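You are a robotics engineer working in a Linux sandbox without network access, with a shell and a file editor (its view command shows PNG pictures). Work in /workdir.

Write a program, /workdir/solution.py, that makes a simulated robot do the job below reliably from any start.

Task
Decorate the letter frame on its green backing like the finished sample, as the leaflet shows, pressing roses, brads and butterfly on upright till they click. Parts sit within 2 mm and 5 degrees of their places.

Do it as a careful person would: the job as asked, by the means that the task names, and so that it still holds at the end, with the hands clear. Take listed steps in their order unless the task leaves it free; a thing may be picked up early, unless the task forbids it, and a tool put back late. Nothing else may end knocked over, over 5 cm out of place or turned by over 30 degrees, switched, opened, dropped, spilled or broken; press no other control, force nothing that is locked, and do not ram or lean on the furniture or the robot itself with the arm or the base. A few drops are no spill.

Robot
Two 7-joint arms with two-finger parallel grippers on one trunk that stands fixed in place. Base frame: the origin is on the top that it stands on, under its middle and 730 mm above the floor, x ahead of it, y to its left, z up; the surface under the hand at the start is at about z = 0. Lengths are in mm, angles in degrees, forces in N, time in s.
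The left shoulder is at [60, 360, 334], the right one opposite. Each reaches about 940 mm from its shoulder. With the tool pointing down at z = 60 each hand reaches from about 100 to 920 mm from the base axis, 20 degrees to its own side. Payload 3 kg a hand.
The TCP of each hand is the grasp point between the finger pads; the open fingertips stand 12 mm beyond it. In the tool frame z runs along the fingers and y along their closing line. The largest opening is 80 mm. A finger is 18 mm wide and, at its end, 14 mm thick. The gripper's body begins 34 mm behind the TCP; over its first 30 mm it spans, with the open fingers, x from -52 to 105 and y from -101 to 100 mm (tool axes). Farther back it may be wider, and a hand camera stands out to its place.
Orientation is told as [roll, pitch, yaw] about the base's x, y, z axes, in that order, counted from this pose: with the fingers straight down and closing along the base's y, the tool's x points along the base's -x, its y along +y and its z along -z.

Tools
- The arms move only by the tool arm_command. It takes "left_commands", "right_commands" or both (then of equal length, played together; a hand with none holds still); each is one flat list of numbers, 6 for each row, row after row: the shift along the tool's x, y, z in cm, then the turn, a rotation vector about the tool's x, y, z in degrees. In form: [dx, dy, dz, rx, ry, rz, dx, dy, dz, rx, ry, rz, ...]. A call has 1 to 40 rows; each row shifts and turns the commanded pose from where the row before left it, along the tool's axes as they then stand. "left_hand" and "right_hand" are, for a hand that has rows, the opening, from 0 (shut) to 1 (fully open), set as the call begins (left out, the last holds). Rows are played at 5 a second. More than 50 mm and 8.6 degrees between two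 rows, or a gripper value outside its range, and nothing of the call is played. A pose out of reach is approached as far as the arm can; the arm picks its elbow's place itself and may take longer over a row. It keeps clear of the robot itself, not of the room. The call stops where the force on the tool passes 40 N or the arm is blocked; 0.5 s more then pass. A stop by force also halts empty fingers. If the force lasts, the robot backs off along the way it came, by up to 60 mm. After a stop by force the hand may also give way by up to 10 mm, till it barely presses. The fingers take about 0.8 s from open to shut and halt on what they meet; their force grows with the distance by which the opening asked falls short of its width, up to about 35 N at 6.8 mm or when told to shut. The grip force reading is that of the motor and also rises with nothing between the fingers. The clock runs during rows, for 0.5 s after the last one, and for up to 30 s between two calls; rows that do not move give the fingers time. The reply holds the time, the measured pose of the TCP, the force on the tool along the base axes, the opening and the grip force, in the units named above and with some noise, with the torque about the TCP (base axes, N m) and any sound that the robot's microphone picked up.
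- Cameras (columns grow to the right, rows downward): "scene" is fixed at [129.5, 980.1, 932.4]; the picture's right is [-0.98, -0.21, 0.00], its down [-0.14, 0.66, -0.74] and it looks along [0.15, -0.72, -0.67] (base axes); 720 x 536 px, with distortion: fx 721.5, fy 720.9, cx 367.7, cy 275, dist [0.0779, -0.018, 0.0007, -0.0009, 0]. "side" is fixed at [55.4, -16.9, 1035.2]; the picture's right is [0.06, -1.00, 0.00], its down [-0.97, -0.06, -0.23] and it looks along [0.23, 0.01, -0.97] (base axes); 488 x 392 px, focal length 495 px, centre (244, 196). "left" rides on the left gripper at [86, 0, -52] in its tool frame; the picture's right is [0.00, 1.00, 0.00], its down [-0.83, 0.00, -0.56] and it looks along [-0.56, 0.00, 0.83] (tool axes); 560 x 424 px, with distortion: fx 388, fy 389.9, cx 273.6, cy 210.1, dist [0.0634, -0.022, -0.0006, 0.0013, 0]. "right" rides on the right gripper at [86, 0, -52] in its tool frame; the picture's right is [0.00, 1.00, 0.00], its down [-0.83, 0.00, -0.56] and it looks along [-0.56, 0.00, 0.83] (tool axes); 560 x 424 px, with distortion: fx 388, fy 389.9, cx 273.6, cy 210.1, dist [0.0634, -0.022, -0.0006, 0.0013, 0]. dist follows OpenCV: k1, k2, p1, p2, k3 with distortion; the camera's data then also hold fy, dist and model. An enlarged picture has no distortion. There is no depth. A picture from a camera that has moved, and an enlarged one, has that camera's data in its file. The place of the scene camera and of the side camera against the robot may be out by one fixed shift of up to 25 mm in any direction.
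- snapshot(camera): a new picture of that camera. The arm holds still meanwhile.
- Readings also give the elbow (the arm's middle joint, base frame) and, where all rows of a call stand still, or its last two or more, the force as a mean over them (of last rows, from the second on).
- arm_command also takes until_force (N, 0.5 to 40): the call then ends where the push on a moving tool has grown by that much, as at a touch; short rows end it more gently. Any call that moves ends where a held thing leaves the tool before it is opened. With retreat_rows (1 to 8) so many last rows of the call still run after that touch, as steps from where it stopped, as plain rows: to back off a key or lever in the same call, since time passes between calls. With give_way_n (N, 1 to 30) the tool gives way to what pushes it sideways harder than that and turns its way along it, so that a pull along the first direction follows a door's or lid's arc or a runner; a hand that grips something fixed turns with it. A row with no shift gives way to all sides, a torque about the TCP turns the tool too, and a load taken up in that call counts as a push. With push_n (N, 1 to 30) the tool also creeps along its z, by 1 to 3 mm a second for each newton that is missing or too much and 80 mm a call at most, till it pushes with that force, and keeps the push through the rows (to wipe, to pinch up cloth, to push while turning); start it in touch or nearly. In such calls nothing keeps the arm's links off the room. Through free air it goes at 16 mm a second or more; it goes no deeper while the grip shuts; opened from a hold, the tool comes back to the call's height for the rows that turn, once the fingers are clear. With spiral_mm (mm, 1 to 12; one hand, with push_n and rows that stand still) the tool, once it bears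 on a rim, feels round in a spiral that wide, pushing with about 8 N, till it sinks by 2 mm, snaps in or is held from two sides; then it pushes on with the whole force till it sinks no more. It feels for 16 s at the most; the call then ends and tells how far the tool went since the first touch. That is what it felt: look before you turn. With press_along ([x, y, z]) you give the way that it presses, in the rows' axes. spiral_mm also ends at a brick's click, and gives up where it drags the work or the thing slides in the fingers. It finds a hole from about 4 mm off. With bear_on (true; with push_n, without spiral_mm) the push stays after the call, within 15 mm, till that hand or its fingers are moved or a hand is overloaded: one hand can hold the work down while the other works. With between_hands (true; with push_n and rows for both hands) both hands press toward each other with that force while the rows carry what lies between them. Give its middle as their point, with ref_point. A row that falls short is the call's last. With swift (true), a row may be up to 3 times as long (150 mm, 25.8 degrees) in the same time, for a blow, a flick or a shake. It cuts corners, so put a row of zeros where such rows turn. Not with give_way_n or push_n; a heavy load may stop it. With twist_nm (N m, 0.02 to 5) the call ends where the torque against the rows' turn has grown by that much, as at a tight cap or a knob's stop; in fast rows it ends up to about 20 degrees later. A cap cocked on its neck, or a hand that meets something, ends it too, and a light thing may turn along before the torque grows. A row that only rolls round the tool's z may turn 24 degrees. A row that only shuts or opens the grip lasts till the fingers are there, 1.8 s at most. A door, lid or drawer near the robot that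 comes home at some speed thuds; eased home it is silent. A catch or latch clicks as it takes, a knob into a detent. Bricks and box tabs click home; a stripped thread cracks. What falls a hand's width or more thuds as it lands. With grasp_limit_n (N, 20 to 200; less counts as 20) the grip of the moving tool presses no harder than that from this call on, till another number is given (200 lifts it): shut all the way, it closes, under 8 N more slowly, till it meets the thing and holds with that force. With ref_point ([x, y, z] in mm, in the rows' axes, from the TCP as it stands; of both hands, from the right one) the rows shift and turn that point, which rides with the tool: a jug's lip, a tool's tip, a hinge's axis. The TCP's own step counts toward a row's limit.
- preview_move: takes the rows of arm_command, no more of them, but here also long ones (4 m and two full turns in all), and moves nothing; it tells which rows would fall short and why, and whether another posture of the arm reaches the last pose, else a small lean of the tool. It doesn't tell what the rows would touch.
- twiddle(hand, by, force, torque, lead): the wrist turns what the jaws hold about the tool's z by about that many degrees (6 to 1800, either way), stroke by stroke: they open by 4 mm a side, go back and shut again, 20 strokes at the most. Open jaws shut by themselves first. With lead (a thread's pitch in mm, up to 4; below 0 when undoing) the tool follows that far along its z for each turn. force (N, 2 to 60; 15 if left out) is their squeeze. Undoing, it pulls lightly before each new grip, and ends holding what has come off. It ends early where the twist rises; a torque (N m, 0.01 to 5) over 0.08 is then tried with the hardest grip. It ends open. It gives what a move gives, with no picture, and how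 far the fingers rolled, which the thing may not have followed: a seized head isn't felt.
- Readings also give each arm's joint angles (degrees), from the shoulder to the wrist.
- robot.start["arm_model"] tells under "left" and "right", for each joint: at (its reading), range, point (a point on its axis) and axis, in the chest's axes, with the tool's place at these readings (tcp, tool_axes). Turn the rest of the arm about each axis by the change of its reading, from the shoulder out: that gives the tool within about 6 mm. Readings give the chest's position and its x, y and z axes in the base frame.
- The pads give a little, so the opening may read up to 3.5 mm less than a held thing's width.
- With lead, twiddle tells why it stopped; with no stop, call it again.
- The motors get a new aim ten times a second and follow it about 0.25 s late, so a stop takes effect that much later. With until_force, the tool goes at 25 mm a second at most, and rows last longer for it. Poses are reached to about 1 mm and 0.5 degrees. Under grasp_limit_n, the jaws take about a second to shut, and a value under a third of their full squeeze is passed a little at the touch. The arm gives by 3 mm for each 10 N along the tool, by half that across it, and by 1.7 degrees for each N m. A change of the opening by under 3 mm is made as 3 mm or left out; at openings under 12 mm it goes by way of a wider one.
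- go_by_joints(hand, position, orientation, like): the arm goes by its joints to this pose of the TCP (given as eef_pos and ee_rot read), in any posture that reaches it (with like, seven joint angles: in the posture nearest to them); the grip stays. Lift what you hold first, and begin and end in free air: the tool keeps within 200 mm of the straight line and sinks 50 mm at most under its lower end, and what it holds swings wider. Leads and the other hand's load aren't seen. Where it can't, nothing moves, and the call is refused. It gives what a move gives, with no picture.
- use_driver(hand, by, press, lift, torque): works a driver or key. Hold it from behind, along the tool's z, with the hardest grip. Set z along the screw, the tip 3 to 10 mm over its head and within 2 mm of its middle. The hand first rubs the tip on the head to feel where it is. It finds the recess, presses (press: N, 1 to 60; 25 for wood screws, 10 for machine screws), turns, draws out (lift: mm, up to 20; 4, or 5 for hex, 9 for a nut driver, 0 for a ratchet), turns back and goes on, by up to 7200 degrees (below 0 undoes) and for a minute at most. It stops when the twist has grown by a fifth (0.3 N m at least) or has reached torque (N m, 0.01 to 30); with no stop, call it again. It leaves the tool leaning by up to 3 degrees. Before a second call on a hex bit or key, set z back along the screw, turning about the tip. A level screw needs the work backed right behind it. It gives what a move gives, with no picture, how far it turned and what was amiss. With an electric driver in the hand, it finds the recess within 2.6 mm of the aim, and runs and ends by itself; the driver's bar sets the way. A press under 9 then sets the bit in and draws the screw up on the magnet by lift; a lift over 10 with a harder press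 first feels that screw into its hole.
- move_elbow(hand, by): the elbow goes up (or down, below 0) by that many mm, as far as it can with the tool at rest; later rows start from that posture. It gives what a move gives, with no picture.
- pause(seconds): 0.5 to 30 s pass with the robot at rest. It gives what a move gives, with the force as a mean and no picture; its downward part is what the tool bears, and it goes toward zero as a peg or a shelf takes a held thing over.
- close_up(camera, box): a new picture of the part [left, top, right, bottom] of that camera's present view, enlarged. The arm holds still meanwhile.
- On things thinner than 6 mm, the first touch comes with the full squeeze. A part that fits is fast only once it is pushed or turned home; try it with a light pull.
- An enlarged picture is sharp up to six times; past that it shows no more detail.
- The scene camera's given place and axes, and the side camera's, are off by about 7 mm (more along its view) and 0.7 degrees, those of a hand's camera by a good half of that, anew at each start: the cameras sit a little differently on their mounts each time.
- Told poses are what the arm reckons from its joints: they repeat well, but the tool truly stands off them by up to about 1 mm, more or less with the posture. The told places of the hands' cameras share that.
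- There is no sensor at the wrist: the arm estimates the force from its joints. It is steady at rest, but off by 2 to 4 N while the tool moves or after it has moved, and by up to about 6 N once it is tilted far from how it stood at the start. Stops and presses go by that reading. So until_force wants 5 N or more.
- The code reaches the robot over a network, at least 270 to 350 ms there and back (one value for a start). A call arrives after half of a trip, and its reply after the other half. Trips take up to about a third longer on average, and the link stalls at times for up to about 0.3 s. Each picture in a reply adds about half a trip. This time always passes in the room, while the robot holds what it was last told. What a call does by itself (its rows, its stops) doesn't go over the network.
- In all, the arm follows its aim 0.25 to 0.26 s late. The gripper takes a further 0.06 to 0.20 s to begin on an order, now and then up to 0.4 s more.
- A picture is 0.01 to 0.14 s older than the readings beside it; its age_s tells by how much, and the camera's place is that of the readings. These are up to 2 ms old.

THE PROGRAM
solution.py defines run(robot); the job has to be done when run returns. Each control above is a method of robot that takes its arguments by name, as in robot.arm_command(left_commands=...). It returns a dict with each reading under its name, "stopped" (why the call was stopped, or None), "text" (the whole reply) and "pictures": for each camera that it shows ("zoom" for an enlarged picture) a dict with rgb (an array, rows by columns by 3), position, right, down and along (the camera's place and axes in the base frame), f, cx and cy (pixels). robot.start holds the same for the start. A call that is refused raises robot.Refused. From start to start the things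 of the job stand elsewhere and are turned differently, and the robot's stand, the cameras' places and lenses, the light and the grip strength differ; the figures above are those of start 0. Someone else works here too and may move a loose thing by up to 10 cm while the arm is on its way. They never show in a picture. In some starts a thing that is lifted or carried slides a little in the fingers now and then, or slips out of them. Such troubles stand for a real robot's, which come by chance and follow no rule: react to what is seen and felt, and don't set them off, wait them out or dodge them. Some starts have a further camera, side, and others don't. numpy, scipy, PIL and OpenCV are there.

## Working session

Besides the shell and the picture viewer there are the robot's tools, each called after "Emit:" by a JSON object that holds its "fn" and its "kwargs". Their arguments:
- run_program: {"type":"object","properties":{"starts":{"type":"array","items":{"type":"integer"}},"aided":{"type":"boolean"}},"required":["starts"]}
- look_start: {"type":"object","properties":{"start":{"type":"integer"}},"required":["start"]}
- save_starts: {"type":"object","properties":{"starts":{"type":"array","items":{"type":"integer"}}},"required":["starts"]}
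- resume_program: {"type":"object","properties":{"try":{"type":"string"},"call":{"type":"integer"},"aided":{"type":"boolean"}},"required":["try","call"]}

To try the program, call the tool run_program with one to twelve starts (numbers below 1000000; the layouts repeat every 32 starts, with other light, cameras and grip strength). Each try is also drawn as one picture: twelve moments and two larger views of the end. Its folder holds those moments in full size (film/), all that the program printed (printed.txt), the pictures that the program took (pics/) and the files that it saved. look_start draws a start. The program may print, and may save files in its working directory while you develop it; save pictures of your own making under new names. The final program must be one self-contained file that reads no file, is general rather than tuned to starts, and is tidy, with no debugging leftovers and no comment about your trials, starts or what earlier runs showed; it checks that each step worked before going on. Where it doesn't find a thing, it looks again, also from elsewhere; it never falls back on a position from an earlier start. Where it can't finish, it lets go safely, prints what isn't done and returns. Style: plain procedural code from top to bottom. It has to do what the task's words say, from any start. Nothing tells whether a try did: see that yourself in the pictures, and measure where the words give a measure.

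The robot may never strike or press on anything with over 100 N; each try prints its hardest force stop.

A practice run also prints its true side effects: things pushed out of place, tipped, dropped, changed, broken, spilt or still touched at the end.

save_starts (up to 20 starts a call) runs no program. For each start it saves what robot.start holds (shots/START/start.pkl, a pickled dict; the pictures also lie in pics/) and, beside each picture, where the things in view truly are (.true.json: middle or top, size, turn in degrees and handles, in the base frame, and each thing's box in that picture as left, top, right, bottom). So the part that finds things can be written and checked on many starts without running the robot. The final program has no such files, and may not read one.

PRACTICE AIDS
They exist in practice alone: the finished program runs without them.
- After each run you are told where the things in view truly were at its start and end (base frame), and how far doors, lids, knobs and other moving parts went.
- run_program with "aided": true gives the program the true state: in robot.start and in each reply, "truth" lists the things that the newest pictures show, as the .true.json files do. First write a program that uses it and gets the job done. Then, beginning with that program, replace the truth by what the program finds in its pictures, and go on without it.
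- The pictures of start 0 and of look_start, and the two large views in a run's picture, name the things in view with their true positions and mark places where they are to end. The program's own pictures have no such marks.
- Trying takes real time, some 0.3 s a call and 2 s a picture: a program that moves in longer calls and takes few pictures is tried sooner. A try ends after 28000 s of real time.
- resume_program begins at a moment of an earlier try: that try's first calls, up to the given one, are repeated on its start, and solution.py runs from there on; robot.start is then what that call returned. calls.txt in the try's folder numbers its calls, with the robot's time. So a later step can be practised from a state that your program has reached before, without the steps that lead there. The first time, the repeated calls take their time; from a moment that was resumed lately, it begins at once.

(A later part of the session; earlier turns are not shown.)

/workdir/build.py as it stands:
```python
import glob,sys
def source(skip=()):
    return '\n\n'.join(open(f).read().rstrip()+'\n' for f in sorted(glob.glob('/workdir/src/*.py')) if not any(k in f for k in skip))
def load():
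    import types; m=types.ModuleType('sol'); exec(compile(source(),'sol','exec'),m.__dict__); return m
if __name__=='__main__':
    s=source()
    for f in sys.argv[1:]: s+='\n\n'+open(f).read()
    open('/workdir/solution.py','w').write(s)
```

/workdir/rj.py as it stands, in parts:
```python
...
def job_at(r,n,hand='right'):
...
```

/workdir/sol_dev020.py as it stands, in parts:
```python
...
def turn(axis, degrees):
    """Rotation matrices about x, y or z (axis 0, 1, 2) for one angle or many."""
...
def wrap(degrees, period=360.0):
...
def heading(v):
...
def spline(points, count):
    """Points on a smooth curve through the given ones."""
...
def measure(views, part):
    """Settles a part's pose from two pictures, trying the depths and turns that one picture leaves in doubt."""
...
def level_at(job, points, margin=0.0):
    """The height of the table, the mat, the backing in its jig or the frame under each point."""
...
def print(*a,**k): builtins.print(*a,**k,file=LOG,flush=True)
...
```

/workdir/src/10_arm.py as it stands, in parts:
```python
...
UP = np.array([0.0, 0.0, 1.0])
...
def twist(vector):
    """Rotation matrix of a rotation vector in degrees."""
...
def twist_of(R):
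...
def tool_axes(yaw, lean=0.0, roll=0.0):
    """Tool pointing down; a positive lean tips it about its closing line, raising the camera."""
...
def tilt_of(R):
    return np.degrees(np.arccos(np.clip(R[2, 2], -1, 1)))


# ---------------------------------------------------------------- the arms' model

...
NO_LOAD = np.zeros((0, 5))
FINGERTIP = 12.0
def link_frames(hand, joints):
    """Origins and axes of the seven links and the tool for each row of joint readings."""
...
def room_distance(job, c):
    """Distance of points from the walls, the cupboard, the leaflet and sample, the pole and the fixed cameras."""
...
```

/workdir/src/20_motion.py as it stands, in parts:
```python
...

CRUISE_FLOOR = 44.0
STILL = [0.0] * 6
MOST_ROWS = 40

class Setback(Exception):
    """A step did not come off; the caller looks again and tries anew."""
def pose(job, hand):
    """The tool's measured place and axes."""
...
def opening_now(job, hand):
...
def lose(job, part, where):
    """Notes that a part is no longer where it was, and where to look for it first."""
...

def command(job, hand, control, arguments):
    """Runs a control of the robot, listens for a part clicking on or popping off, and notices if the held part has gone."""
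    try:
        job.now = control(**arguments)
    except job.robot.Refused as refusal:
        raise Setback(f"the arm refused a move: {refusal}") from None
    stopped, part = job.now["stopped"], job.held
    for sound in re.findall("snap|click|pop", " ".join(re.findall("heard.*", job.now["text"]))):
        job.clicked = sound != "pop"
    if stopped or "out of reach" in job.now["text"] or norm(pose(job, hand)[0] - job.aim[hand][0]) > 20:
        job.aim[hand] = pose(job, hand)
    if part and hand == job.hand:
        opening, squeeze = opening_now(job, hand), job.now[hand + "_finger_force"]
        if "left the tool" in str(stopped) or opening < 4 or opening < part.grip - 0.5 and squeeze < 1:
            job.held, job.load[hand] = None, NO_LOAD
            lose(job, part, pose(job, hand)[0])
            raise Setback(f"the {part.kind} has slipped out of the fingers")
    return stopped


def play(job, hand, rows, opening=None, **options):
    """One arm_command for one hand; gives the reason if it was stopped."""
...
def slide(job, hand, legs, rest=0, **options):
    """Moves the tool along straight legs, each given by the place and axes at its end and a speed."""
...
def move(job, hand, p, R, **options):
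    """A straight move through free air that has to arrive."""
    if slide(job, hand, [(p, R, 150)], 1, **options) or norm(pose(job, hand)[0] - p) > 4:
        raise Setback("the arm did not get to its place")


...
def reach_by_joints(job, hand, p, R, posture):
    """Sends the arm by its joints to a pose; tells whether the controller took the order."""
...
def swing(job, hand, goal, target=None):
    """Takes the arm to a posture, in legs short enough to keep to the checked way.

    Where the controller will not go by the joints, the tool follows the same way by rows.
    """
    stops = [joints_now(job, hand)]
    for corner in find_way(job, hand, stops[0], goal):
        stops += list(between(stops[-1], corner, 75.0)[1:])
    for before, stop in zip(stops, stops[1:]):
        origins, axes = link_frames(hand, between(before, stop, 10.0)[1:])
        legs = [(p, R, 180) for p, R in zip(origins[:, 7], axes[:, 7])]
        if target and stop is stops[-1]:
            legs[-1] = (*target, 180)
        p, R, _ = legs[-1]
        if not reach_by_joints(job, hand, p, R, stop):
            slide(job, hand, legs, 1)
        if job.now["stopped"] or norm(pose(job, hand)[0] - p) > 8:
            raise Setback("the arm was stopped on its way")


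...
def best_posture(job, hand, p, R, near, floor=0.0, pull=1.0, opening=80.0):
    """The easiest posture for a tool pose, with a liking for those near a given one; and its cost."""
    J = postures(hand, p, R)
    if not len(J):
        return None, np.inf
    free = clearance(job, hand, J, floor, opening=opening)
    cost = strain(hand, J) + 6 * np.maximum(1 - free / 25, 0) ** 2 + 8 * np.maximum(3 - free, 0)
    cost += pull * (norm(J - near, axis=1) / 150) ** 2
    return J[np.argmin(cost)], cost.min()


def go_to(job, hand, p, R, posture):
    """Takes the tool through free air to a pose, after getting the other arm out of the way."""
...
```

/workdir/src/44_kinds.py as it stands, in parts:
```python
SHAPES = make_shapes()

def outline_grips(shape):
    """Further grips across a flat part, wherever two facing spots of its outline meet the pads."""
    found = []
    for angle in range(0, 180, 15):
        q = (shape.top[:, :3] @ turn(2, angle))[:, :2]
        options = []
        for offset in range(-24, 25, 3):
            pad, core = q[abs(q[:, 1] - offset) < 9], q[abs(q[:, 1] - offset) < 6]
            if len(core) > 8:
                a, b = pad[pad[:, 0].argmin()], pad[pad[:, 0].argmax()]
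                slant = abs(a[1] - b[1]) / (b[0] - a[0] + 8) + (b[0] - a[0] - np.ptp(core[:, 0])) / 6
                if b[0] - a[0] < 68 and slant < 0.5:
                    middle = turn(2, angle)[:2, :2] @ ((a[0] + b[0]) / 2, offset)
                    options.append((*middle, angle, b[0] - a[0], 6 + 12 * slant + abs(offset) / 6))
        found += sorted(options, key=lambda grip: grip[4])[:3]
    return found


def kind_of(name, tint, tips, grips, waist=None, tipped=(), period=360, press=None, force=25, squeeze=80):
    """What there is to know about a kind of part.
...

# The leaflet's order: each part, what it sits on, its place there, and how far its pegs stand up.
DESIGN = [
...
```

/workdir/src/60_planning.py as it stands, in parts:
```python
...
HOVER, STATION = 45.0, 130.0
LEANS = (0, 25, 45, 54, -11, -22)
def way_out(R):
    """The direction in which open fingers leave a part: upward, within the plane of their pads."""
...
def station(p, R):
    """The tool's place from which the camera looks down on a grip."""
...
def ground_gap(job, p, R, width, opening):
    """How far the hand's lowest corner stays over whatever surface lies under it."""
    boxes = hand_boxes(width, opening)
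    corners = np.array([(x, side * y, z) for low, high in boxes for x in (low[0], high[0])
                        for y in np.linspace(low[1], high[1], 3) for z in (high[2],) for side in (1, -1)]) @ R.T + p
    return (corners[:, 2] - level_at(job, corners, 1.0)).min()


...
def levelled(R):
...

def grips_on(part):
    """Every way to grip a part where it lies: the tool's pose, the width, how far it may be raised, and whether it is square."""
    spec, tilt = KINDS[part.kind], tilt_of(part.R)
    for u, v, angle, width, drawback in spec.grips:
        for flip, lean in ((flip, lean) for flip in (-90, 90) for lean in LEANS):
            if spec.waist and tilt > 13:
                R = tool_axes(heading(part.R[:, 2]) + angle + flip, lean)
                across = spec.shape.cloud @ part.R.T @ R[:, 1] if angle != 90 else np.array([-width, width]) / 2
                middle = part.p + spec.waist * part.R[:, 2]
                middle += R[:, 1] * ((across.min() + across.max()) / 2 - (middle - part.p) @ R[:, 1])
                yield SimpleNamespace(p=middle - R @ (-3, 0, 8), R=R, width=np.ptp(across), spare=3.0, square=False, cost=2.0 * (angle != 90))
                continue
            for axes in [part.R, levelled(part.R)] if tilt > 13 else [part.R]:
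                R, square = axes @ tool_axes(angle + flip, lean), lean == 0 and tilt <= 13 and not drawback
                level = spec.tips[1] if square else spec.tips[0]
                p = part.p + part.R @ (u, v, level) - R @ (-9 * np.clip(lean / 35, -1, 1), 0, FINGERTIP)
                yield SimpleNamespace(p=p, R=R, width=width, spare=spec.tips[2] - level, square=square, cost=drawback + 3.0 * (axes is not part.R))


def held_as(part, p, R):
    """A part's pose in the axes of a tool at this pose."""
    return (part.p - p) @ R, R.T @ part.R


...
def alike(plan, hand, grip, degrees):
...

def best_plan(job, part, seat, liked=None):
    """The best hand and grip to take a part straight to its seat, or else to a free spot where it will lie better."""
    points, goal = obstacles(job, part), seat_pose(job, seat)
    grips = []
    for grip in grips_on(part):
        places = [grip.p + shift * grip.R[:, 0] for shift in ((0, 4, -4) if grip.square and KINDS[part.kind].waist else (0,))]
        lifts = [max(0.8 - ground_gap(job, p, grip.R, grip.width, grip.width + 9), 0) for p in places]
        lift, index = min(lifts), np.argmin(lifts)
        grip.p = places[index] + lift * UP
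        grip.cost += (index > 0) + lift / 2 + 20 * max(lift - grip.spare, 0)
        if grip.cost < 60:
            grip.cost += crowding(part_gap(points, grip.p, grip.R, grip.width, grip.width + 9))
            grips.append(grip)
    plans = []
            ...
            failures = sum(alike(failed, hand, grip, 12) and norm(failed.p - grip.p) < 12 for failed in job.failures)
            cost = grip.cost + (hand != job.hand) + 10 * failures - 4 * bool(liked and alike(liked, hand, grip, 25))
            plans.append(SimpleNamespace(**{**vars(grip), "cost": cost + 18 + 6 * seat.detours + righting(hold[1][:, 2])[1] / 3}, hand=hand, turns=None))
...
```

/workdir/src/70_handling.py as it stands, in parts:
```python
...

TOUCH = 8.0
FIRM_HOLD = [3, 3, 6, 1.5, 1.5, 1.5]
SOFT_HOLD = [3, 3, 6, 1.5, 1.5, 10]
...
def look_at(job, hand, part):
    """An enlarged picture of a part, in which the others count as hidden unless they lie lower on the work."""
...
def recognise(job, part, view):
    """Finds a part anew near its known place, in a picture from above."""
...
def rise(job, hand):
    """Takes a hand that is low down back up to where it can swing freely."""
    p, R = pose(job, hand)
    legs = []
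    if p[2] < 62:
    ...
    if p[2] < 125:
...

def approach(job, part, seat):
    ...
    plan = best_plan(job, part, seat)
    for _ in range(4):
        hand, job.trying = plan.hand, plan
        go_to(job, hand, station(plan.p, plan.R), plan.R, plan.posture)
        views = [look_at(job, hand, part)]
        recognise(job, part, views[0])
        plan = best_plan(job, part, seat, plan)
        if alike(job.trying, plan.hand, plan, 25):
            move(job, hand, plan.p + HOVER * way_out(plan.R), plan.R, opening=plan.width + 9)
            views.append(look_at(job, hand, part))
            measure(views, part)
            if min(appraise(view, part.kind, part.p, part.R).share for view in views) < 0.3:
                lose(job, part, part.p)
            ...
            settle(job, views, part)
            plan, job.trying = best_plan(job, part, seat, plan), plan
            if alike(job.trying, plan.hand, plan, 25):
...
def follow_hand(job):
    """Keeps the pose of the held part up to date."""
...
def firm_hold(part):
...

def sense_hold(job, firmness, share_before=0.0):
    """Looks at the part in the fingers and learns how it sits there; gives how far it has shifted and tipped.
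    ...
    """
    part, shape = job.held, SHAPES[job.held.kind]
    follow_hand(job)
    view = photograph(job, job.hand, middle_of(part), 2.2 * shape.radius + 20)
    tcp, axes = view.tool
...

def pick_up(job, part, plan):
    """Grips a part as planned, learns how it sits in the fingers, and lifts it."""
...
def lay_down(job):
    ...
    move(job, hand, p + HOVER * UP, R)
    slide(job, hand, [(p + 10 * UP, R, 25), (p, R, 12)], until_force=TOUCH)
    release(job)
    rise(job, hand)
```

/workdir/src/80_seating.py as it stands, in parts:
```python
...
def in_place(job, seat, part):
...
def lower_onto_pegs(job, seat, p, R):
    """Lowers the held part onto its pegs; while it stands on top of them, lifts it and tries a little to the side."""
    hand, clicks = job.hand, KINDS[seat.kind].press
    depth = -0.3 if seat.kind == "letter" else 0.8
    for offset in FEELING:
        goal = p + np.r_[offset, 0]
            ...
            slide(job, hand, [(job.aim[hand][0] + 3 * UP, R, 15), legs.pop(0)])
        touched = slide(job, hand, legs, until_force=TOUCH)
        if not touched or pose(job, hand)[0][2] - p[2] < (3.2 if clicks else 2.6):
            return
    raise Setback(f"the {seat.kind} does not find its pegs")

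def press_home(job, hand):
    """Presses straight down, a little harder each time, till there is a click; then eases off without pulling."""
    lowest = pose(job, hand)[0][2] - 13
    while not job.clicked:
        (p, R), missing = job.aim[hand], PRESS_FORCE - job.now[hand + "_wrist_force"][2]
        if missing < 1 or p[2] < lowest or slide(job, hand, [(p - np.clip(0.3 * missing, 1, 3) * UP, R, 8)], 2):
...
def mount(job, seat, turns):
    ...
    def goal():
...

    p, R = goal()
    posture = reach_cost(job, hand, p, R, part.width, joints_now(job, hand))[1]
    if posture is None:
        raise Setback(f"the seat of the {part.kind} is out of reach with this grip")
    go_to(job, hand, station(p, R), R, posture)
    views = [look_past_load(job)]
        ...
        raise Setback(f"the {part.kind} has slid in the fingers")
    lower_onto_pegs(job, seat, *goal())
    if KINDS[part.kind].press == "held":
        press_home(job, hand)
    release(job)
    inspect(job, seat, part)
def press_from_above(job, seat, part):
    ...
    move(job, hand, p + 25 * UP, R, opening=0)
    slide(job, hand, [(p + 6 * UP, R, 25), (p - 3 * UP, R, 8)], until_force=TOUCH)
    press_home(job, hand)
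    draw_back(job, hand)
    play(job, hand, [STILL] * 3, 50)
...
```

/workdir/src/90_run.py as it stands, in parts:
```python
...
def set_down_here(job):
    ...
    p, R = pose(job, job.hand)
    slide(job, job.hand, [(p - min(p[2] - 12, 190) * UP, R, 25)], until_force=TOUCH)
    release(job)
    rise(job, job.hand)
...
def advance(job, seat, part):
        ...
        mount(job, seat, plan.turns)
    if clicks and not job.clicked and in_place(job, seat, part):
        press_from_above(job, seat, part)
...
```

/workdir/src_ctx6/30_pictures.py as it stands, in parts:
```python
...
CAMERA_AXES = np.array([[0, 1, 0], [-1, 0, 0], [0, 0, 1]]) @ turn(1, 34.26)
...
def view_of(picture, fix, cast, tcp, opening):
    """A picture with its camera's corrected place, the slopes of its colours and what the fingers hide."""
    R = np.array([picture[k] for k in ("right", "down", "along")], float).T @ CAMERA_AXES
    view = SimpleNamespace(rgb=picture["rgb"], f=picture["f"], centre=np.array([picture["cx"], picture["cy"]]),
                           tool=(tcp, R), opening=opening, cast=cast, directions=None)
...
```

```bash
cd /workdir; cat > /tmp/a.py <<'E'
import sys; sys.path.insert(0,'/workdir')
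from vw import *
def head(kind,sel,angles):
    q=SHAPES[kind].top[:,:2]; q=q[sel(q)]
    for a in angles:
        e=turn(2,a)[:2,0]; s=q@e; A,B=q[s.argmin()],q[s.argmax()]
        print(kind,a,'mid',((A+B)/2).round(1),'w',round(np.ptp(s),1),'slant',round(wrap(heading(B-A)-a,180)),A.round(1),B.round(1))
head('curled swirl',lambda q:(q[:,1]>-3),range(120,230,10))
head('long swirl',lambda q:(q[:,1]>12),range(0,70,10))
for k,path in (('curled swirl',CURLED_PATH),('long swirl',LONG_PATH)):
    s=spline(path,25); t=np.gradient(s[:,:2],axis=0)
    print(k,[(round(a,1),round(b,1),round((heading(d)+90)%180),round(2*w,1)) for (a,b,w),d in zip(s.tolist(),t)][8:])
E
python3 /tmp/a.py
python3 - <<'E'
import re,glob
for f in sorted(glob.glob('/workdir/runs/020*/log.txt')):
    L=open(f).read().split('\n'); out=[]; goal=None
    for i,l in enumerate(L):
        if l.startswith('goal'): goal=eval(l[5:])[2]
        if l.startswith('plan'): kind=re.match(r'plan (.*?) (left|right)',l)[1]
        if re.search('heard: (snap|click)',l):
            m=re.search(r'arm . \[\S+?,\S+?,(\S+?)\] .*? F\[\S+?,\S+?,(\S+?)\] o\S+/(\S+)',L[i-1]); n=re.search(r'arm . \[\S+?,\S+?,(\S+?)\] .*? F\[\S+?,\S+?,(\S+?)\]',l)
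            out.append(f"{kind[:4]} {m[2] if m else '-'}/{n[2]} z{float(m[1])-goal if m else 0:.1f},{float(n[1])-goal:.1f}")
    print(f[18:27],'; '.join(out))
E
```

```text
curled swirl 120 mid [-4.4 11. ] w 27.4 slant -17 [-1. -3.] [-7.7 24.9]
curled swirl 130 mid [-4.4 11. ] w 25.6 slant -27 [-1. -3.] [-7.7 24.9]
curled swirl 140 mid [ 0.3 15. ] w 25.8 slant 5 [10.9  7.7] [-10.3  22.4]
curled swirl 150 mid [ 0.4 15. ] w 26.3 slant 11 [13.  10.6] [-12.3  19.4]
curled swirl 160 mid [ 0.2 14.4] w 26.9 slant 3 [13.  10.6] [-12.7  18.3]
curled swirl 170 mid [ 0.  13.8] w 27.6 slant 11 [14.1 14. ] [-14.   13.7]
curled swirl 180 mid [-0.2 12. ] w 28.5 slant 13 [14.1 15.2] [-14.4   8.9]
curled swirl 190 mid [ 0.1 10.3] w 30.1 slant 18 [14.  17.6] [-13.9   2.9]
curled swirl 200 mid [0.2 9.1] w 32.1 slant 23 [13.  21.1] [-12.5  -2.9]
curled swirl 210 mid [-0.   9.6] w 34.1 slant 15 [12.4 22.1] [-12.5  -2.9]
curled swirl 220 mid [-0.8 10.5] w 35.3 slant 9 [11. 24.] [-12.5  -2.9]
long swirl 0 mid [-2.1 17.4] w 33.4 slant -16 [-18.9  22.3] [14.6 12.5]
long swirl 10 mid [-2.1 16.8] w 31.3 slant -25 [-18.7  21.2] [14.6 12.5]
long swirl 20 mid [-2.7 19.8] w 29.1 slant -25 [-18.7  21.2] [13.3 18.4]
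long swirl 30 mid [-3.7 22. ] w 27.0 slant -23 [-18.2  20.1] [10.8 23.8]
long swirl 40 mid [-5.1 23.9] w 24.9 slant -24 [-18.2  20.1] [ 8.  27.7]
long swirl 50 mid [-6.  24.7] w 22.8 slant -25 [-17.3  19.4] [ 5.3 30.1]
long swirl 60 mid [-7.5 25.7] w 20.7 slant -27 [-17.3  19.4] [ 2.2 32. ]
curled swirl [(-4.0, 21.5, 123, 9.7), (-6.7, 19.0, 144, 10.1), (-8.2, 15.7, 162, 10.4), (-8.9, 11.9, 174, 10.7), (-9.0, 8.1, 2, 10.9), (-8.6, 4.3, 8, 10.9), (-7.9, 0.7, 14, 10.9), (-6.9, -2.8, 19, 10.8), (-5.5, -6.3, 24, 10.8), (-3.8, -9.6, 30, 10.8), (-1.8, -12.7, 36, 10.9), (0.6, -15.6, 43, 11.2), (3.2, -18.2, 50, 11.4), (6.2, -20.4, 57, 11.1), (9.5, -22.2, 64, 10.0), (12.9, -23.6, 69, 8.2), (16.4, -24.9, 70, 6.2)]
long swirl [(7.4, 17.7, 19, 11.4), (8.4, 14.0, 11, 11.7), (8.9, 10.1, 5, 11.9), (9.0, 6.3, 180, 12.0), (8.9, 2.4, 176, 12.0), (8.5, -1.4, 173, 12.0), (7.9, -5.3, 169, 11.9), (7.0, -9.0, 164, 11.8), (5.8, -12.7, 158, 11.8), (4.1, -16.2, 151, 11.8), (2.0, -19.5, 144, 11.8), (-0.4, -22.5, 137, 11.6), (-3.2, -25.1, 129, 11.0), (-6.4, -27.4, 122, 10.2), (-9.8, -29.2, 115, 8.9), (-13.3, -30.7, 110, 7.4), (-17.0, -31.9, 109, 5.6)]
start101/ butt 15.5/21.1 z9.6,8.6; pear 12.1/17.4 z1.0,0.2; pear 19.0/24.2 z2.2,0.8; bras 13.6/18.1 z0.7,-1.0; stee 27.4/3.9 z-3.4,-3.3; stee 17.8/19.7 z0.9,-1.3; stee 15.8/21.5 z0.8,-0.1; teal -/-1.3 z0.0,0.4; teal 8.1/14.2 z1.0,-0.1; teal 5.2/10.7 z0.9,-0.2; pink 8.2/13.7 z0.5,-0.7; crea -1.5/-2.0 z8.4,1.8
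start70/l butt 8.9/15.4 z10.0,8.8; pear 12.4/13.0 z0.3,-0.6; pear 11.6/16.8 z0.8,-0.3; bras 15.3/14.7 z0.1,-2.3; stee 7.6/13.1 z1.5,0.5; stee 13.5/22.7 z1.7,0.2; teal 4.8/12.0 z1.2,0.2; teal -/-1.7 z0.0,2.1; teal 7.4/13.5 z1.1,-0.2; pink -/1.6 z0.0,0.5; crea 0.3/0.8 z8.1,1.7
start71/l butt 15.2/19.5 z9.9,8.9; pear 14.2/18.2 z1.7,0.7; pear 9.2/13.9 z1.6,0.1; bras 14.7/21.3 z0.9,-0.3; stee 13.9/18.7 z1.3,0.4; stee 17.6/22.3 z0.7,-0.5; teal 5.8/11.6 z0.9,-0.2; teal -/1.2 z0.0,0.7; teal 5.1/11.4 z1.0,-0.1; pink -/2.9 z0.0,0.3
start74/l butt 16.2/21.6 z9.4,8.3; pear 15.8/21.4 z0.7,-0.4; pear 13.3/19.1 z0.9,-0.1; bras 10.0/17.1 z1.1,0.2; stee 11.6/18.8 z1.1,0.1; stee 10.1/15.6 z1.4,0.4; teal 5.0/11.9 z1.7,0.5; teal 9.6/19.9 z0.6,-0.7; teal -/-0.9 z0.0,0.5; pink -/5.4 z0.0,1.2; crea -/0.4 z0.0,1.8
start77/l butt 17.6/22.9 z9.2,8.3
start81/l butt 11.4/16.7 z8.8,7.8; pear 17.1/21.6 z1.9,0.1; pear 8.5/14.6 z1.3,0.3; bras 9.0/14.3 z0.6,-0.7; stee 9.7/16.7 z2.2,0.9; stee 10.2/17.9 z2.1,0.9; teal 5.9/11.5 z0.8,-0.3; teal 1.6/5.6 z2.7,1.5; teal 9.6/14.6 z1.0,-0.1; pink 7.2/12.1 z1.4,0.1; crea 2.2/10.3 z15.7,14.5
start82/l butt 15.3/20.9 z9.0,7.9; pear 14.6/18.4 z0.7,-0.9; pear 15.1/19.1 z0.7,-0.7; bras 9.8/16.3 z1.6,0.7; stee 8.2/15.1 z2.0,0.9; stee 9.1/14.6 z1.6,0.7; teal 9.2/14.9 z1.2,0.0; teal 7.1/13.0 z1.5,0.2; teal 2.6/8.3 z1.7,0.5; pink -/0.7 z0.0,0.9; crea 1.1/1.5 z40.9,14.4
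start96/l 
```

```bash
cd /workdir; cp -r src src_ctx8
python3 - <<'E'
import re
def sub(f,a,b,n=1):
    s=open('src/'+f).read(); assert s.count(a)>=1,(f,a); assert n!=1 or s.count(a)==1,(f,a,s.count(a)); open('src/'+f,'w').write(s.replace(a,b))
sub('10_arm.py','np.degrees(np.arccos(np.clip(R[2, 2], -1, 1)))\n\n\n# ---','np.degrees(np.arctan2(norm(R[:2, 2]), R[2, 2]))\n\n\n# ---')
sub('30_pictures.py','''    R = np.array([picture[k] for k in ("right", "down", "along")], float).T @ CAMERA_AXES
''','''    R = twist(twist_of(np.array([picture[k] for k in ("right", "down", "along")], float).T @ CAMERA_AXES))
''')
sub('20_motion.py','''    cost += pull * (norm(J - near, axis=1) / 150) ** 2
''','''    elbow_room = room_distance(job, link_frames(hand, J)[0][:, 3]) - 60
    cost += pull * (norm(J - near, axis=1) / 150) ** 2 + 20 * np.maximum(1 - elbow_room / 90, 0) ** 2
''')
sub('20_motion.py','''    if part and hand == job.hand:
        opening, squeeze = opening_now(job, hand), job.now[hand + "_finger_force"]
        if "left the tool" in str(stopped) or opening < 4 or opening < part.grip - 0.5 and squeeze < 1:
            job.held, job.load[hand] = None, NO_LOAD
            lose(job, part, pose(job, hand)[0])
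            raise Setback(f"the {part.kind} has slipped out of the fingers")
    return stopped
''','''    if part and hand == job.hand and load_is_gone(job):
        job.held, job.load[hand] = None, NO_LOAD
        lose(job, part, pose(job, hand)[0])
        raise Setback(f"the {part.kind} has slipped out of the fingers")
    return stopped
''')
sub('20_motion.py','''def command(job, hand, control, arguments):''','''def loss_reported(job):
    return "left the tool" in str(job.now["stopped"])


def load_is_gone(job):
    """Whether the held part has left the fingers. A soft one is held too lightly to feel, so the camera decides."""
    part, opening = job.held, opening_now(job, job.hand)
    if KINDS[part.kind].soft:
        if loss_reported(job):
            sense_hold(job, firm_hold(part), part.share)
        return loss_reported(job) and part.share < 0.3
    return loss_reported(job) or opening < 4 or opening < part.grip - 0.5 and job.now[job.hand + "_finger_force"] < 1


def command(job, hand, control, arguments):''')
sub('20_motion.py','''    if slide(job, hand, [(p, R, 150)], 1, **options) or norm(pose(job, hand)[0] - p) > 4:
        raise Setback("the arm did not get to its place")
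''','''    if slide(job, hand, [(p, R, 150)], 1, **options) and loss_reported(job):
        slide(job, hand, [(p, R, 150)], 1, **options)
    if job.now["stopped"] or norm(pose(job, hand)[0] - p) > 4:
        raise Setback("the arm did not get to its place")


def descend(job, hand, legs, near, **options):
    """Goes down along legs till the tool touches something; tells whether it did.

    The force reading jumps at times, so a stop that is not near the end counts only if it comes twice at one place.
    """
    for _ in range(5):
        before = pose(job, hand)[0]
        if not slide(job, hand, legs, until_force=TOUCH, **options):
            return False
        p = pose(job, hand)[0]
        if norm(p - before) < 1.2 or p[2] - legs[-1][0][2] < near:
            break
        legs = [leg for leg in legs if leg[0][2] < p[2]]
    return True
''')
sub('20_motion.py','CRUISE_FLOOR = 44.0\n','CRUISE_FLOOR = 44.0\nTOUCH = 8.0\n')
sub('70_handling.py','TOUCH = 8.0\n','')
sub('20_motion.py','''        if not reach_by_joints(job, hand, p, R, stop):
            slide(job, hand, legs, 1)
''','''        if not reach_by_joints(job, hand, p, R, stop):
            slide(job, hand, legs, 1)
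        elif loss_reported(job):
            reach_by_joints(job, hand, p, R, stop)
''')

# kinds
s=open('src/44_kinds.py').read()
a=s.index('def outline_grips'); b=s.index('# The leaflet')
s=s[:a]+'''def kind_of(name, tint, tips, grips, awkward=(), waist=None, tipped=(), period=360, press=None, force=25, squeeze=80):
    """What there is to know about a kind of part.

    tint: its colour; tips: the lowest level for the fingertips, the one that its seat needs, and the highest;
    grips: the middle, direction and width of each grip that suits its seat; awkward: others, each with its drawback;
    waist: where a round part is held when it lies tipped over; tipped: the tilts at which it then rests;
    press: how it is pressed on, if it is to click; force and squeeze: how hard and how far the fingers may shut on it.
    """
    return SimpleNamespace(shape=SHAPES[name], tint=np.array(tint), tips=tips, grips=[(*grip, 0) for grip in grips] + list(awkward),
                           waist=waist, tipped=tipped, period=period, press=press, force=force, squeeze=squeeze, soft=squeeze < 6)


def brad_kind(name, tint, width, waist, tipped, period=360):
    """A brad's rim has sixteen facets; it keeps its turn only when gripped across two of them."""
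    grips = [(0, 0, angle, width) for angle in np.arange(11.25, 180, 22.5)]
    return kind_of(name, tint, (2.5, 4, 5.8), grips, (), waist, tipped, period, "held", 40)


def rose_kind(name, tint, width, waist, tilt, press="held", squeeze=7.5):
    grips = [(0, 0, angle, width) for angle in range(0, 180, 15)]
    return kind_of(name, tint, (5, 6, 9), grips, (), waist, (tilt, 180), 360, press, 25, squeeze)


KINDS = {
    "frame": kind_of("frame", (-0.05, 0.03), (1.6, 1.6, 3), [(-60, 4, 0, 44), (60, 4, 0, 44), (0, 81, 90, 42), (0, -77, 90, 50)]),
    "curled swirl": kind_of("curled swirl", (0.40, -0.28), (3, 3, 6), [(1.9, -16.2, 44, 12.3), (0, 12, 0, 28.5)],
                            [(0.3, 15, 140, 25.8, 4), (0.2, 14.4, 160, 26.9, 4), (7.5, -21.1, 60, 11.8, 8), (0, 9.6, 30, 34.1, 14),
                             (3, 0.2, 90, 55.3, 45)]),
    "long swirl": kind_of("long swirl", (0.42, -0.30), (3, 3, 6), [(8.4, 0.1, 174, 12.6), (6.6, -8.1, 164, 13)],
                          [(2.8, -18.2, 147, 13, 4), (-4.2, -25.8, 127, 12, 8), (8.8, 7.5, 2, 12.8, 6), (-3.7, 22, 30, 27, 25),
                           (-3, -0.2, 90, 67.6, 45), (-2.6, -4.6, 60, 67.1, 45)]),
    "letter": kind_of("letter", (0.44, -0.42), (6, 9.5, 10.3), [(0, 4, 0, 45.6)],
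                      [(0, -9, 0, 50.5, 6), (-2.9, -0.8, 15, 49.6, 12), (2.9, -0.8, 165, 49.6, 12)]),
    "butterfly": kind_of("butterfly", (0.53, -0.56), (4.5, 7, 7.8), [(0, -1.1, 90, 26.5)],
                         [(0, 11, 0, 53.5, 8), (0, -9, 0, 40, 8), (3, 1.5, 31, 53, 6), (-3, 1.5, 149, 53, 6),
                          (16.5, 0.7, 76, 33.6, 8), (-16.5, 0.7, 104, 33.6, 8), (14.9, 1.8, 60, 33.3, 12), (-14.9, 1.8, 120, 33.3, 12)],
                         press="from above"),
    "collar": kind_of("collar", (-0.13, -0.43), (2, 2, 4),
                      [(*turn(2, a)[:2, 0] * 2.5, a + 1.4, 48.9) for a in range(0, 360, 72)], period=72, squeeze=0.9),
    "pearl": brad_kind("pearl", (0.10, -0.10), 14, 7, (98, 125, 150, 175), 1),
    "brass brad": brad_kind("brass brad", (0.39, -0.64), 17.6, 5, (33, 90, 180)),
    "steel brad": brad_kind("steel brad", (0.12, -0.08), 17.6, 5, (33, 90, 180)),
    "teal rose": rose_kind("teal rose", (-0.32, -0.21), 23.6, 12, 62),
    "pink rose": rose_kind("pink rose", (0.52, 0.02), 32, 13, 45),
    "cream rose": rose_kind("cream rose", (0.11, -0.32), 35.8, 14, 38, "from above", 2.8)}

'''+s[b:]
open('src/44_kinds.py','w').write(s)

# planning
sub('60_planning.py','''    """How far the hand's lowest corner stays over whatever surface lies under it."""
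''','''    """How far the hand's lowest corner stays over whatever surface lies under it, at a grip and just before it."""
''')
sub('60_planning.py','''    return (corners[:, 2] - level_at(job, corners, 1.0)).min()
''','''    corners = corners[:, None] + np.outer((0, 3, 6), way_out(R))
    return (corners[..., 2] - level_at(job, corners, 2.0)).min()
''')
s=open('src/60_planning.py').read()
a=s.index('def grips_on'); b=s.index('def held_as')
s=s[:a]+'''def grips_on_tipped(part):
    """Grips round the waist of a round part that lies tipped over, best of all across its axis."""
    spec = KINDS[part.kind]
    for angle, lean in product(range(0, 360, 15), LEANS):
        R, crosswise = tool_axes(heading(part.R[:, 2]) + angle, lean), angle % 180 == 0
        across = np.array([-0.5, 0.5]) * spec.grips[0][3] if crosswise else spec.shape.cloud @ part.R.T @ R[:, 1]
        middle = part.p + spec.waist * part.R[:, 2]
        middle += R[:, 1] * ((across.min() + across.max()) / 2 - (middle - part.p) @ R[:, 1])
        yield SimpleNamespace(p=middle - R @ (-3, 0, 8), R=R, width=np.ptp(across), spare=3.0, square=False, cost=2.0 * (not crosswise))


def grips_on(part):
    """Every way to grip a part where it lies: the tool's pose, the width, how far it may be raised, and whether it is square."""
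    spec, flat = KINDS[part.kind], tilt_of(part.R) <= 13
    if spec.waist and not flat:
        yield from grips_on_tipped(part)
        return
    for (u, v, angle, width, drawback), flip, lean in product(spec.grips, (-90, 90), LEANS):
        for axes in [part.R] if flat else [part.R, levelled(part.R)]:
            R, square = axes @ tool_axes(angle + flip, lean), lean == 0 and flat and not drawback
            level = spec.tips[1] if square else spec.tips[0]
            p = part.p + part.R @ (u, v, level) - R @ (-9 * np.clip(lean / 35, -1, 1), 0, FINGERTIP)
            yield SimpleNamespace(p=p, R=R, width=width, spare=spec.tips[2] - level, square=square, cost=drawback + 3.0 * (axes is not part.R))


'''+s[b:]
open('src/60_planning.py','w').write(s)
sub('00_head.py','import re\n','import re\nfrom itertools import product\n')
sub('60_planning.py','def best_plan(job, part, seat, liked=None):\n    """The best hand and grip to take a part straight to its seat, or else to a free spot where it will lie better."""',
 'def best_plan(job, part, seat, liked=None, liking=0.0):\n    """The best hand and grip to take a part straight to its seat, or else to a free spot where it will lie better.\n\n    Plans like a given one get a bonus, so that the choice does not waver with each new picture.\n    """')
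sub('60_planning.py','- 4 * bool(liked and alike(liked, hand, grip, 25))','- liking * bool(liked and alike(liked, hand, grip, 25))')

# handling
sub('70_handling.py','''    for _ in range(4):
        hand, job.trying = plan.hand, plan
        go_to(job, hand, station(plan.p, plan.R), plan.R, plan.posture)
        views = [look_at(job, hand, part)]
        recognise(job, part, views[0])
        plan = best_plan(job, part, seat, plan)
        if alike(job.trying, plan.hand, plan, 25):
            move(job, hand, plan.p + HOVER * way_out(plan.R), plan.R, opening=plan.width + 9)
            views.append(look_at(job, hand, part))
            measure(views, part)
''','''    for liking in (5, 15, 30, 50):
        hand, job.trying = plan.hand, plan
        go_to(job, hand, station(plan.p, plan.R), plan.R, plan.posture)
        if KINDS[part.kind].soft:
            play(job, hand, [STILL] * 5, 80)
        views = [look_at(job, hand, part)]
        recognise(job, part, views[0])
        plan = best_plan(job, part, seat, plan, liking)
        if alike(job.trying, plan.hand, plan, 25):
            move(job, hand, plan.p + HOVER * way_out(plan.R), plan.R, opening=round(plan.width + 9))
            views.append(look_at(job, hand, part))
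            part.share = measure(views, part)
''')
sub('70_handling.py','best_plan(job, part, seat, plan), plan','best_plan(job, part, seat, plan, liking + 6), plan')
sub('70_handling.py','''def sense_hold(job, firmness, share_before=0.0):''','''def shape_in_hand(job):
    """The held part's form; a soft one is squashed along the closing line."""
    part, shape = job.held, SHAPES[job.held.kind]
    if not KINDS[part.kind].soft:
        return shape
    line = part.hold[1][1]
    squash = np.eye(3) - np.clip(1 - opening_now(job, job.hand) / part.width, 0, 0.3) * np.outer(line, line)
    return SimpleNamespace(**{**vars(shape), "cloud": shape.cloud @ squash, "top": np.c_[shape.top[:, :3] @ squash, shape.top[:, 3:]]})


def sense_hold(job, firmness, share_before=0.0):''')
sub('70_handling.py','''    part, shape = job.held, SHAPES[job.held.kind]
    follow_hand(job)
    view =''','''    part, shape = job.held, shape_in_hand(job)
    follow_hand(job)
    view =''')
s=open('src/70_handling.py').read()
a=s.index('def pick_up'); b=s.index('    p, R = pose(job, hand)\n    part.p = part.p + R[:, 1]')
s=s[:a]+'''def shut_gently(job, hand, width):
    """Shuts the fingers to a width, and a millimetre further each time till they feel a soft part; tells whether they do.

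    The jaws make no step under 3 mm, so they open a little between two tries.
    """
    for opening in round(width) - np.arange(4):
        for rows in (7, 1, 1):
            play(job, hand, [STILL] * rows, opening if rows > 1 else None, grasp_limit_n=25)
            if rows == 1 and job.now[hand + "_finger_force"] > 0.35:
                return True
        play(job, hand, [STILL] * 4, opening + 5)
    return False


def pick_up(job, part, plan):
    """Grips a part as planned, learns how it sits in the fingers, and lifts it."""
    hand, spec, job.trying = plan.hand, KINDS[part.kind], plan
    legs = [(plan.p + HOVER * way_out(plan.R), plan.R, 25), (plan.p + 6 * way_out(plan.R), plan.R, 25), (plan.p, plan.R, 15)]
    touched = descend(job, hand, legs, 1.5, opening=round(plan.width + 9))
    if norm(pose(job, hand)[0] - plan.p) > 3:
        raise Setback(f"the fingers did not get down to the {part.kind}")
    if touched:
        slide(job, hand, [(pose(job, hand)[0] + 0.8 * UP, plan.R, 25)])
    if spec.soft:
        holds, part.width = shut_gently(job, hand, plan.width - spec.squeeze), plan.width
    else:
        play(job, hand, [STILL] * 7, plan.width - spec.squeeze, grasp_limit_n=spec.force)
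        part.width = opening_now(job, hand) + 1.3
        holds = part.width > 7.5 and job.now[hand + "_finger_force"] > 1 and (abs(part.width - plan.width) < 4.5 or not plan.square)
    if not holds:
        raise Setback(f"the fingers did not close on the {part.kind} as they should")
    part.grip = opening_now(job, hand)
'''+s[b:]
open('src/70_handling.py','w').write(s)
sub('70_handling.py','    slide(job, hand, [(p + 10 * UP, R, 25), (p, R, 12)], until_force=TOUCH)\n','    descend(job, hand, [(p + 10 * UP, R, 25), (p, R, 12)], 2.5)\n')
sub('90_run.py','    slide(job, job.hand, [(p - min(p[2] - 12, 190) * UP, R, 25)], until_force=TOUCH)\n','    descend(job, job.hand, [(p - min(p[2] - 12, 190) * UP, R, 25)], 2.5)\n')

# seating
sub('80_seating.py','''    hand, clicks = job.hand, KINDS[seat.kind].press
    depth = -0.3 if seat.kind == "letter" else 0.8
''','''    hand, play_room = job.hand, 3.2 if KINDS[seat.kind].press else 2.6
    depth = -0.3 if seat.kind == "letter" else 0.8
''')
sub('80_seating.py','''        touched = slide(job, hand, legs, until_force=TOUCH)
        if not touched or pose(job, hand)[0][2] - p[2] < (3.2 if clicks else 2.6):
''','''        if not descend(job, hand, legs, play_room + depth) or pose(job, hand)[0][2] - p[2] < play_room:
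''')
sub('80_seating.py','''def press_home(job, hand):
    """Presses straight down, a little harder each time, till there is a click; then eases off without pulling."""
    lowest = pose(job, hand)[0][2] - 13
    while not job.clicked:
''','''def press_home(job, hand, deepest):
    """Presses straight down, a little harder each time, till there is a click or the tool sinks too deep; then eases off."""
    lowest = pose(job, hand)[0][2] - 13
    while not job.clicked and pose(job, hand)[0][2] > deepest:
''')
sub('80_seating.py','''    lower_onto_pegs(job, seat, *goal())
    if KINDS[part.kind].press == "held":
        press_home(job, hand)
''','''    p, R = goal()
    lower_onto_pegs(job, seat, p, R)
    if KINDS[part.kind].press == "held":
        press_home(job, hand, min(p[2] - 0.6, pose(job, hand)[0][2] - 1.5))
''')
sub('80_seating.py','''    slide(job, hand, [(p + 6 * UP, R, 25), (p - 3 * UP, R, 8)], until_force=TOUCH)
    press_home(job, hand)
''','''    descend(job, hand, [(p + 6 * UP, R, 25), (p - 3 * UP, R, 8)], 7)
    press_home(job, hand, p[2] - 9)
''')
sub('90_run.py','    if clicks and not job.clicked and in_place(job, seat, part):','    if clicks and not job.clicked and part.share > 0.3 and in_place(job, seat, part):')
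E
grep -n "crea" runs/020_start8[12]/log.txt | tail -8 | cut -c1-150; W=200 ./lg.sh 020_start82 'SEAT pink' 200 | tail -22 | cut -c1-200
```

```text
runs/020_start82/log.txt:678:plan cream rose left [245.6,-215.4,23.6] yaw -105 lean 0 w 36.4 cost -2.7 direct
runs/020_start82/log.txt:681:hold 191 cream rose shift [0.01,0.15,0.02] turn [0.2,-0.2,-0.0] s0.41 at [0.8,0.2,18.2] axis [-0.0,-0.0,-1.0]
runs/020_start82/log.txt:688:hold 194 cream rose shift [-0.85,0.99,1.19] turn [1.7,0.1,0.5] s0.45 at [-0.0,0.8,19.4] axis [-0.002,0.029,-1.0]
runs/020_start82/log.txt:694:measure [195, 196] cream rose [324.3,53.7,31.7] yaw -89.5 tilt 0.8 s0.66 moved [-1.24,-0.66,-0.72] [-1.0,-0.7,0.3]
runs/020_start82/log.txt:695:inspect cream rose [324.4,53.7,31.6] yaw -89.4 tilt 0.6 s0.66 [0.7,2.6,0.5] 
runs/020_start82/log.txt:702:measure [197, 198] cream rose [325.1,53.9,29.6] yaw -89.5 tilt 1.8 s0.63 moved [0.74,0.21,-1.98] [-0.4,-0.8,-0.0]
runs/020_start82/log.txt:703:inspect cream rose [325.1,54.0,29.6] yaw -89.5 tilt 1.7 s0.63 [0.2,0.9,0.5] clicked
runs/020_start82/log.txt:704:SEAT cream rose [-60.0,-26.0,16.0] t 943.8 real 1662 cpu 72 call 589 OK [0.0,0.0,0.0] yaw 0.5 tilt 0.0 [0.0,0.1,0.5] s0.6
hold 194 cream rose shift [-0.85,0.99,1.19] turn [1.7,0.1,0.5] s0.45 at [-0,0.8,19.4] axis [-0.002,0.029,-1]
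goal [324.7,52.9,48.9]
 [576] t925.7 arm l [325.5,52.9,52] [1.8,-0.3,0.8] F[1.1,-2.2,-0.4] o35.0/20.2 {'until_force': 8.0} stopped in row 13 (left hand): the force on the tool changed by as much as was asked; the commanded 
 [577] t927.4 arm l [324.9,52.1,51.9] [1.8,-0.3,0.8] F[1.1,-1.5,-0.9] o41.0/0.1 {'left_hand': 0.52} 
 [578] t929.4 arm l [323.8,50.4,102] [1.8,-0.3,0.8] F[2.3,-1.7,-3] o41.0/0.0 
 [580] t931.3 arm l [338.5,48.7,145.6] [1.8,-0.3,0.8] F[2.4,-0.9,-3.6] o41.0/0.1 
measure [195, 196] cream rose [324.3,53.7,31.7] yaw -89.5 tilt 0.8 s0.66 moved [-1.24,-0.66,-0.72] [-1,-0.7,0.3]
inspect cream rose [324.4,53.7,31.6] yaw -89.4 tilt 0.6 s0.66 [0.7,2.6,0.5] 
 [582] t933.4 arm l [324.4,53.1,89.8] [0,0.2,0.7] F[2.2,-1.2,1.1] o2.0/0.0 {'left_hand': 0.0} 
 [583] t936.4 arm l [324.8,52.9,63.3] [0,0.1,0.7] F[0.9,-1.8,1.5] o0.0/24.1 {'until_force': 8.0} heard: snap stopped in row 10 (left hand): the force on the tool changed by as much as was asked; the c
 [584] t937.6 arm l [324.8,52.9,63.3] [0,0.1,0.7] F[0.8,-1.9,1.6] o0.0/23.4 
 [585] t939.6 arm l [324.4,53.3,113.5] [0,0.1,0.8] F[2.2,-0.2,-0.8] o0.0/23.6 
 [586] t941.9 arm l [324.4,53.3,113.3] [0,0.2,0.7] F[2.3,-0.1,-0.8] o50.1/0.0 {'left_hand': 0.62} 
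 [588] t943.8 arm l [339.7,53.7,145.7] [0,0.2,0.8] F[-0.3,-0.9,-0.9] o50.1/0.0 
measure [197, 198] cream rose [325.1,53.9,29.6] yaw -89.5 tilt 1.8 s0.63 moved [0.74,0.21,-1.98] [-0.4,-0.8,-0]
inspect cream rose [325.1,54,29.6] yaw -89.5 tilt 1.7 s0.63 [0.2,0.9,0.5] clicked
SEAT cream rose [-60,-26,16] t 943.8 real 1662 cpu 72 call 589 OK [0,0,0] yaw 0.5 tilt 0.0 [0,0.1,0.5] s0.63 
 [590] t946.7 go_ l [392.7,-5.5,222.3] [-0.2,34.1,-0.3] F[0.2,-1.2,-0.9] o50.1/0.1 [22,14,18,117,18,77,33] 
 [591] t947.8 arm l [392.8,-5.4,222.3] [-0.2,34.1,-0.2] F[0.1,-1.2,-0.8] o50.1/0.0 
base [199] frame [350.29,-5.83,13.83] -89.93 moved [-0.6,-0.16,0.46] s0.95
 [596] t952.6 go_ l [340.4,359.6,608.3] [-0.2,0.1,0.1] F[1.5,0,1] o50.1/0.0 [0,-42,-0,115,0,107,0] 
All parts are in place.
```

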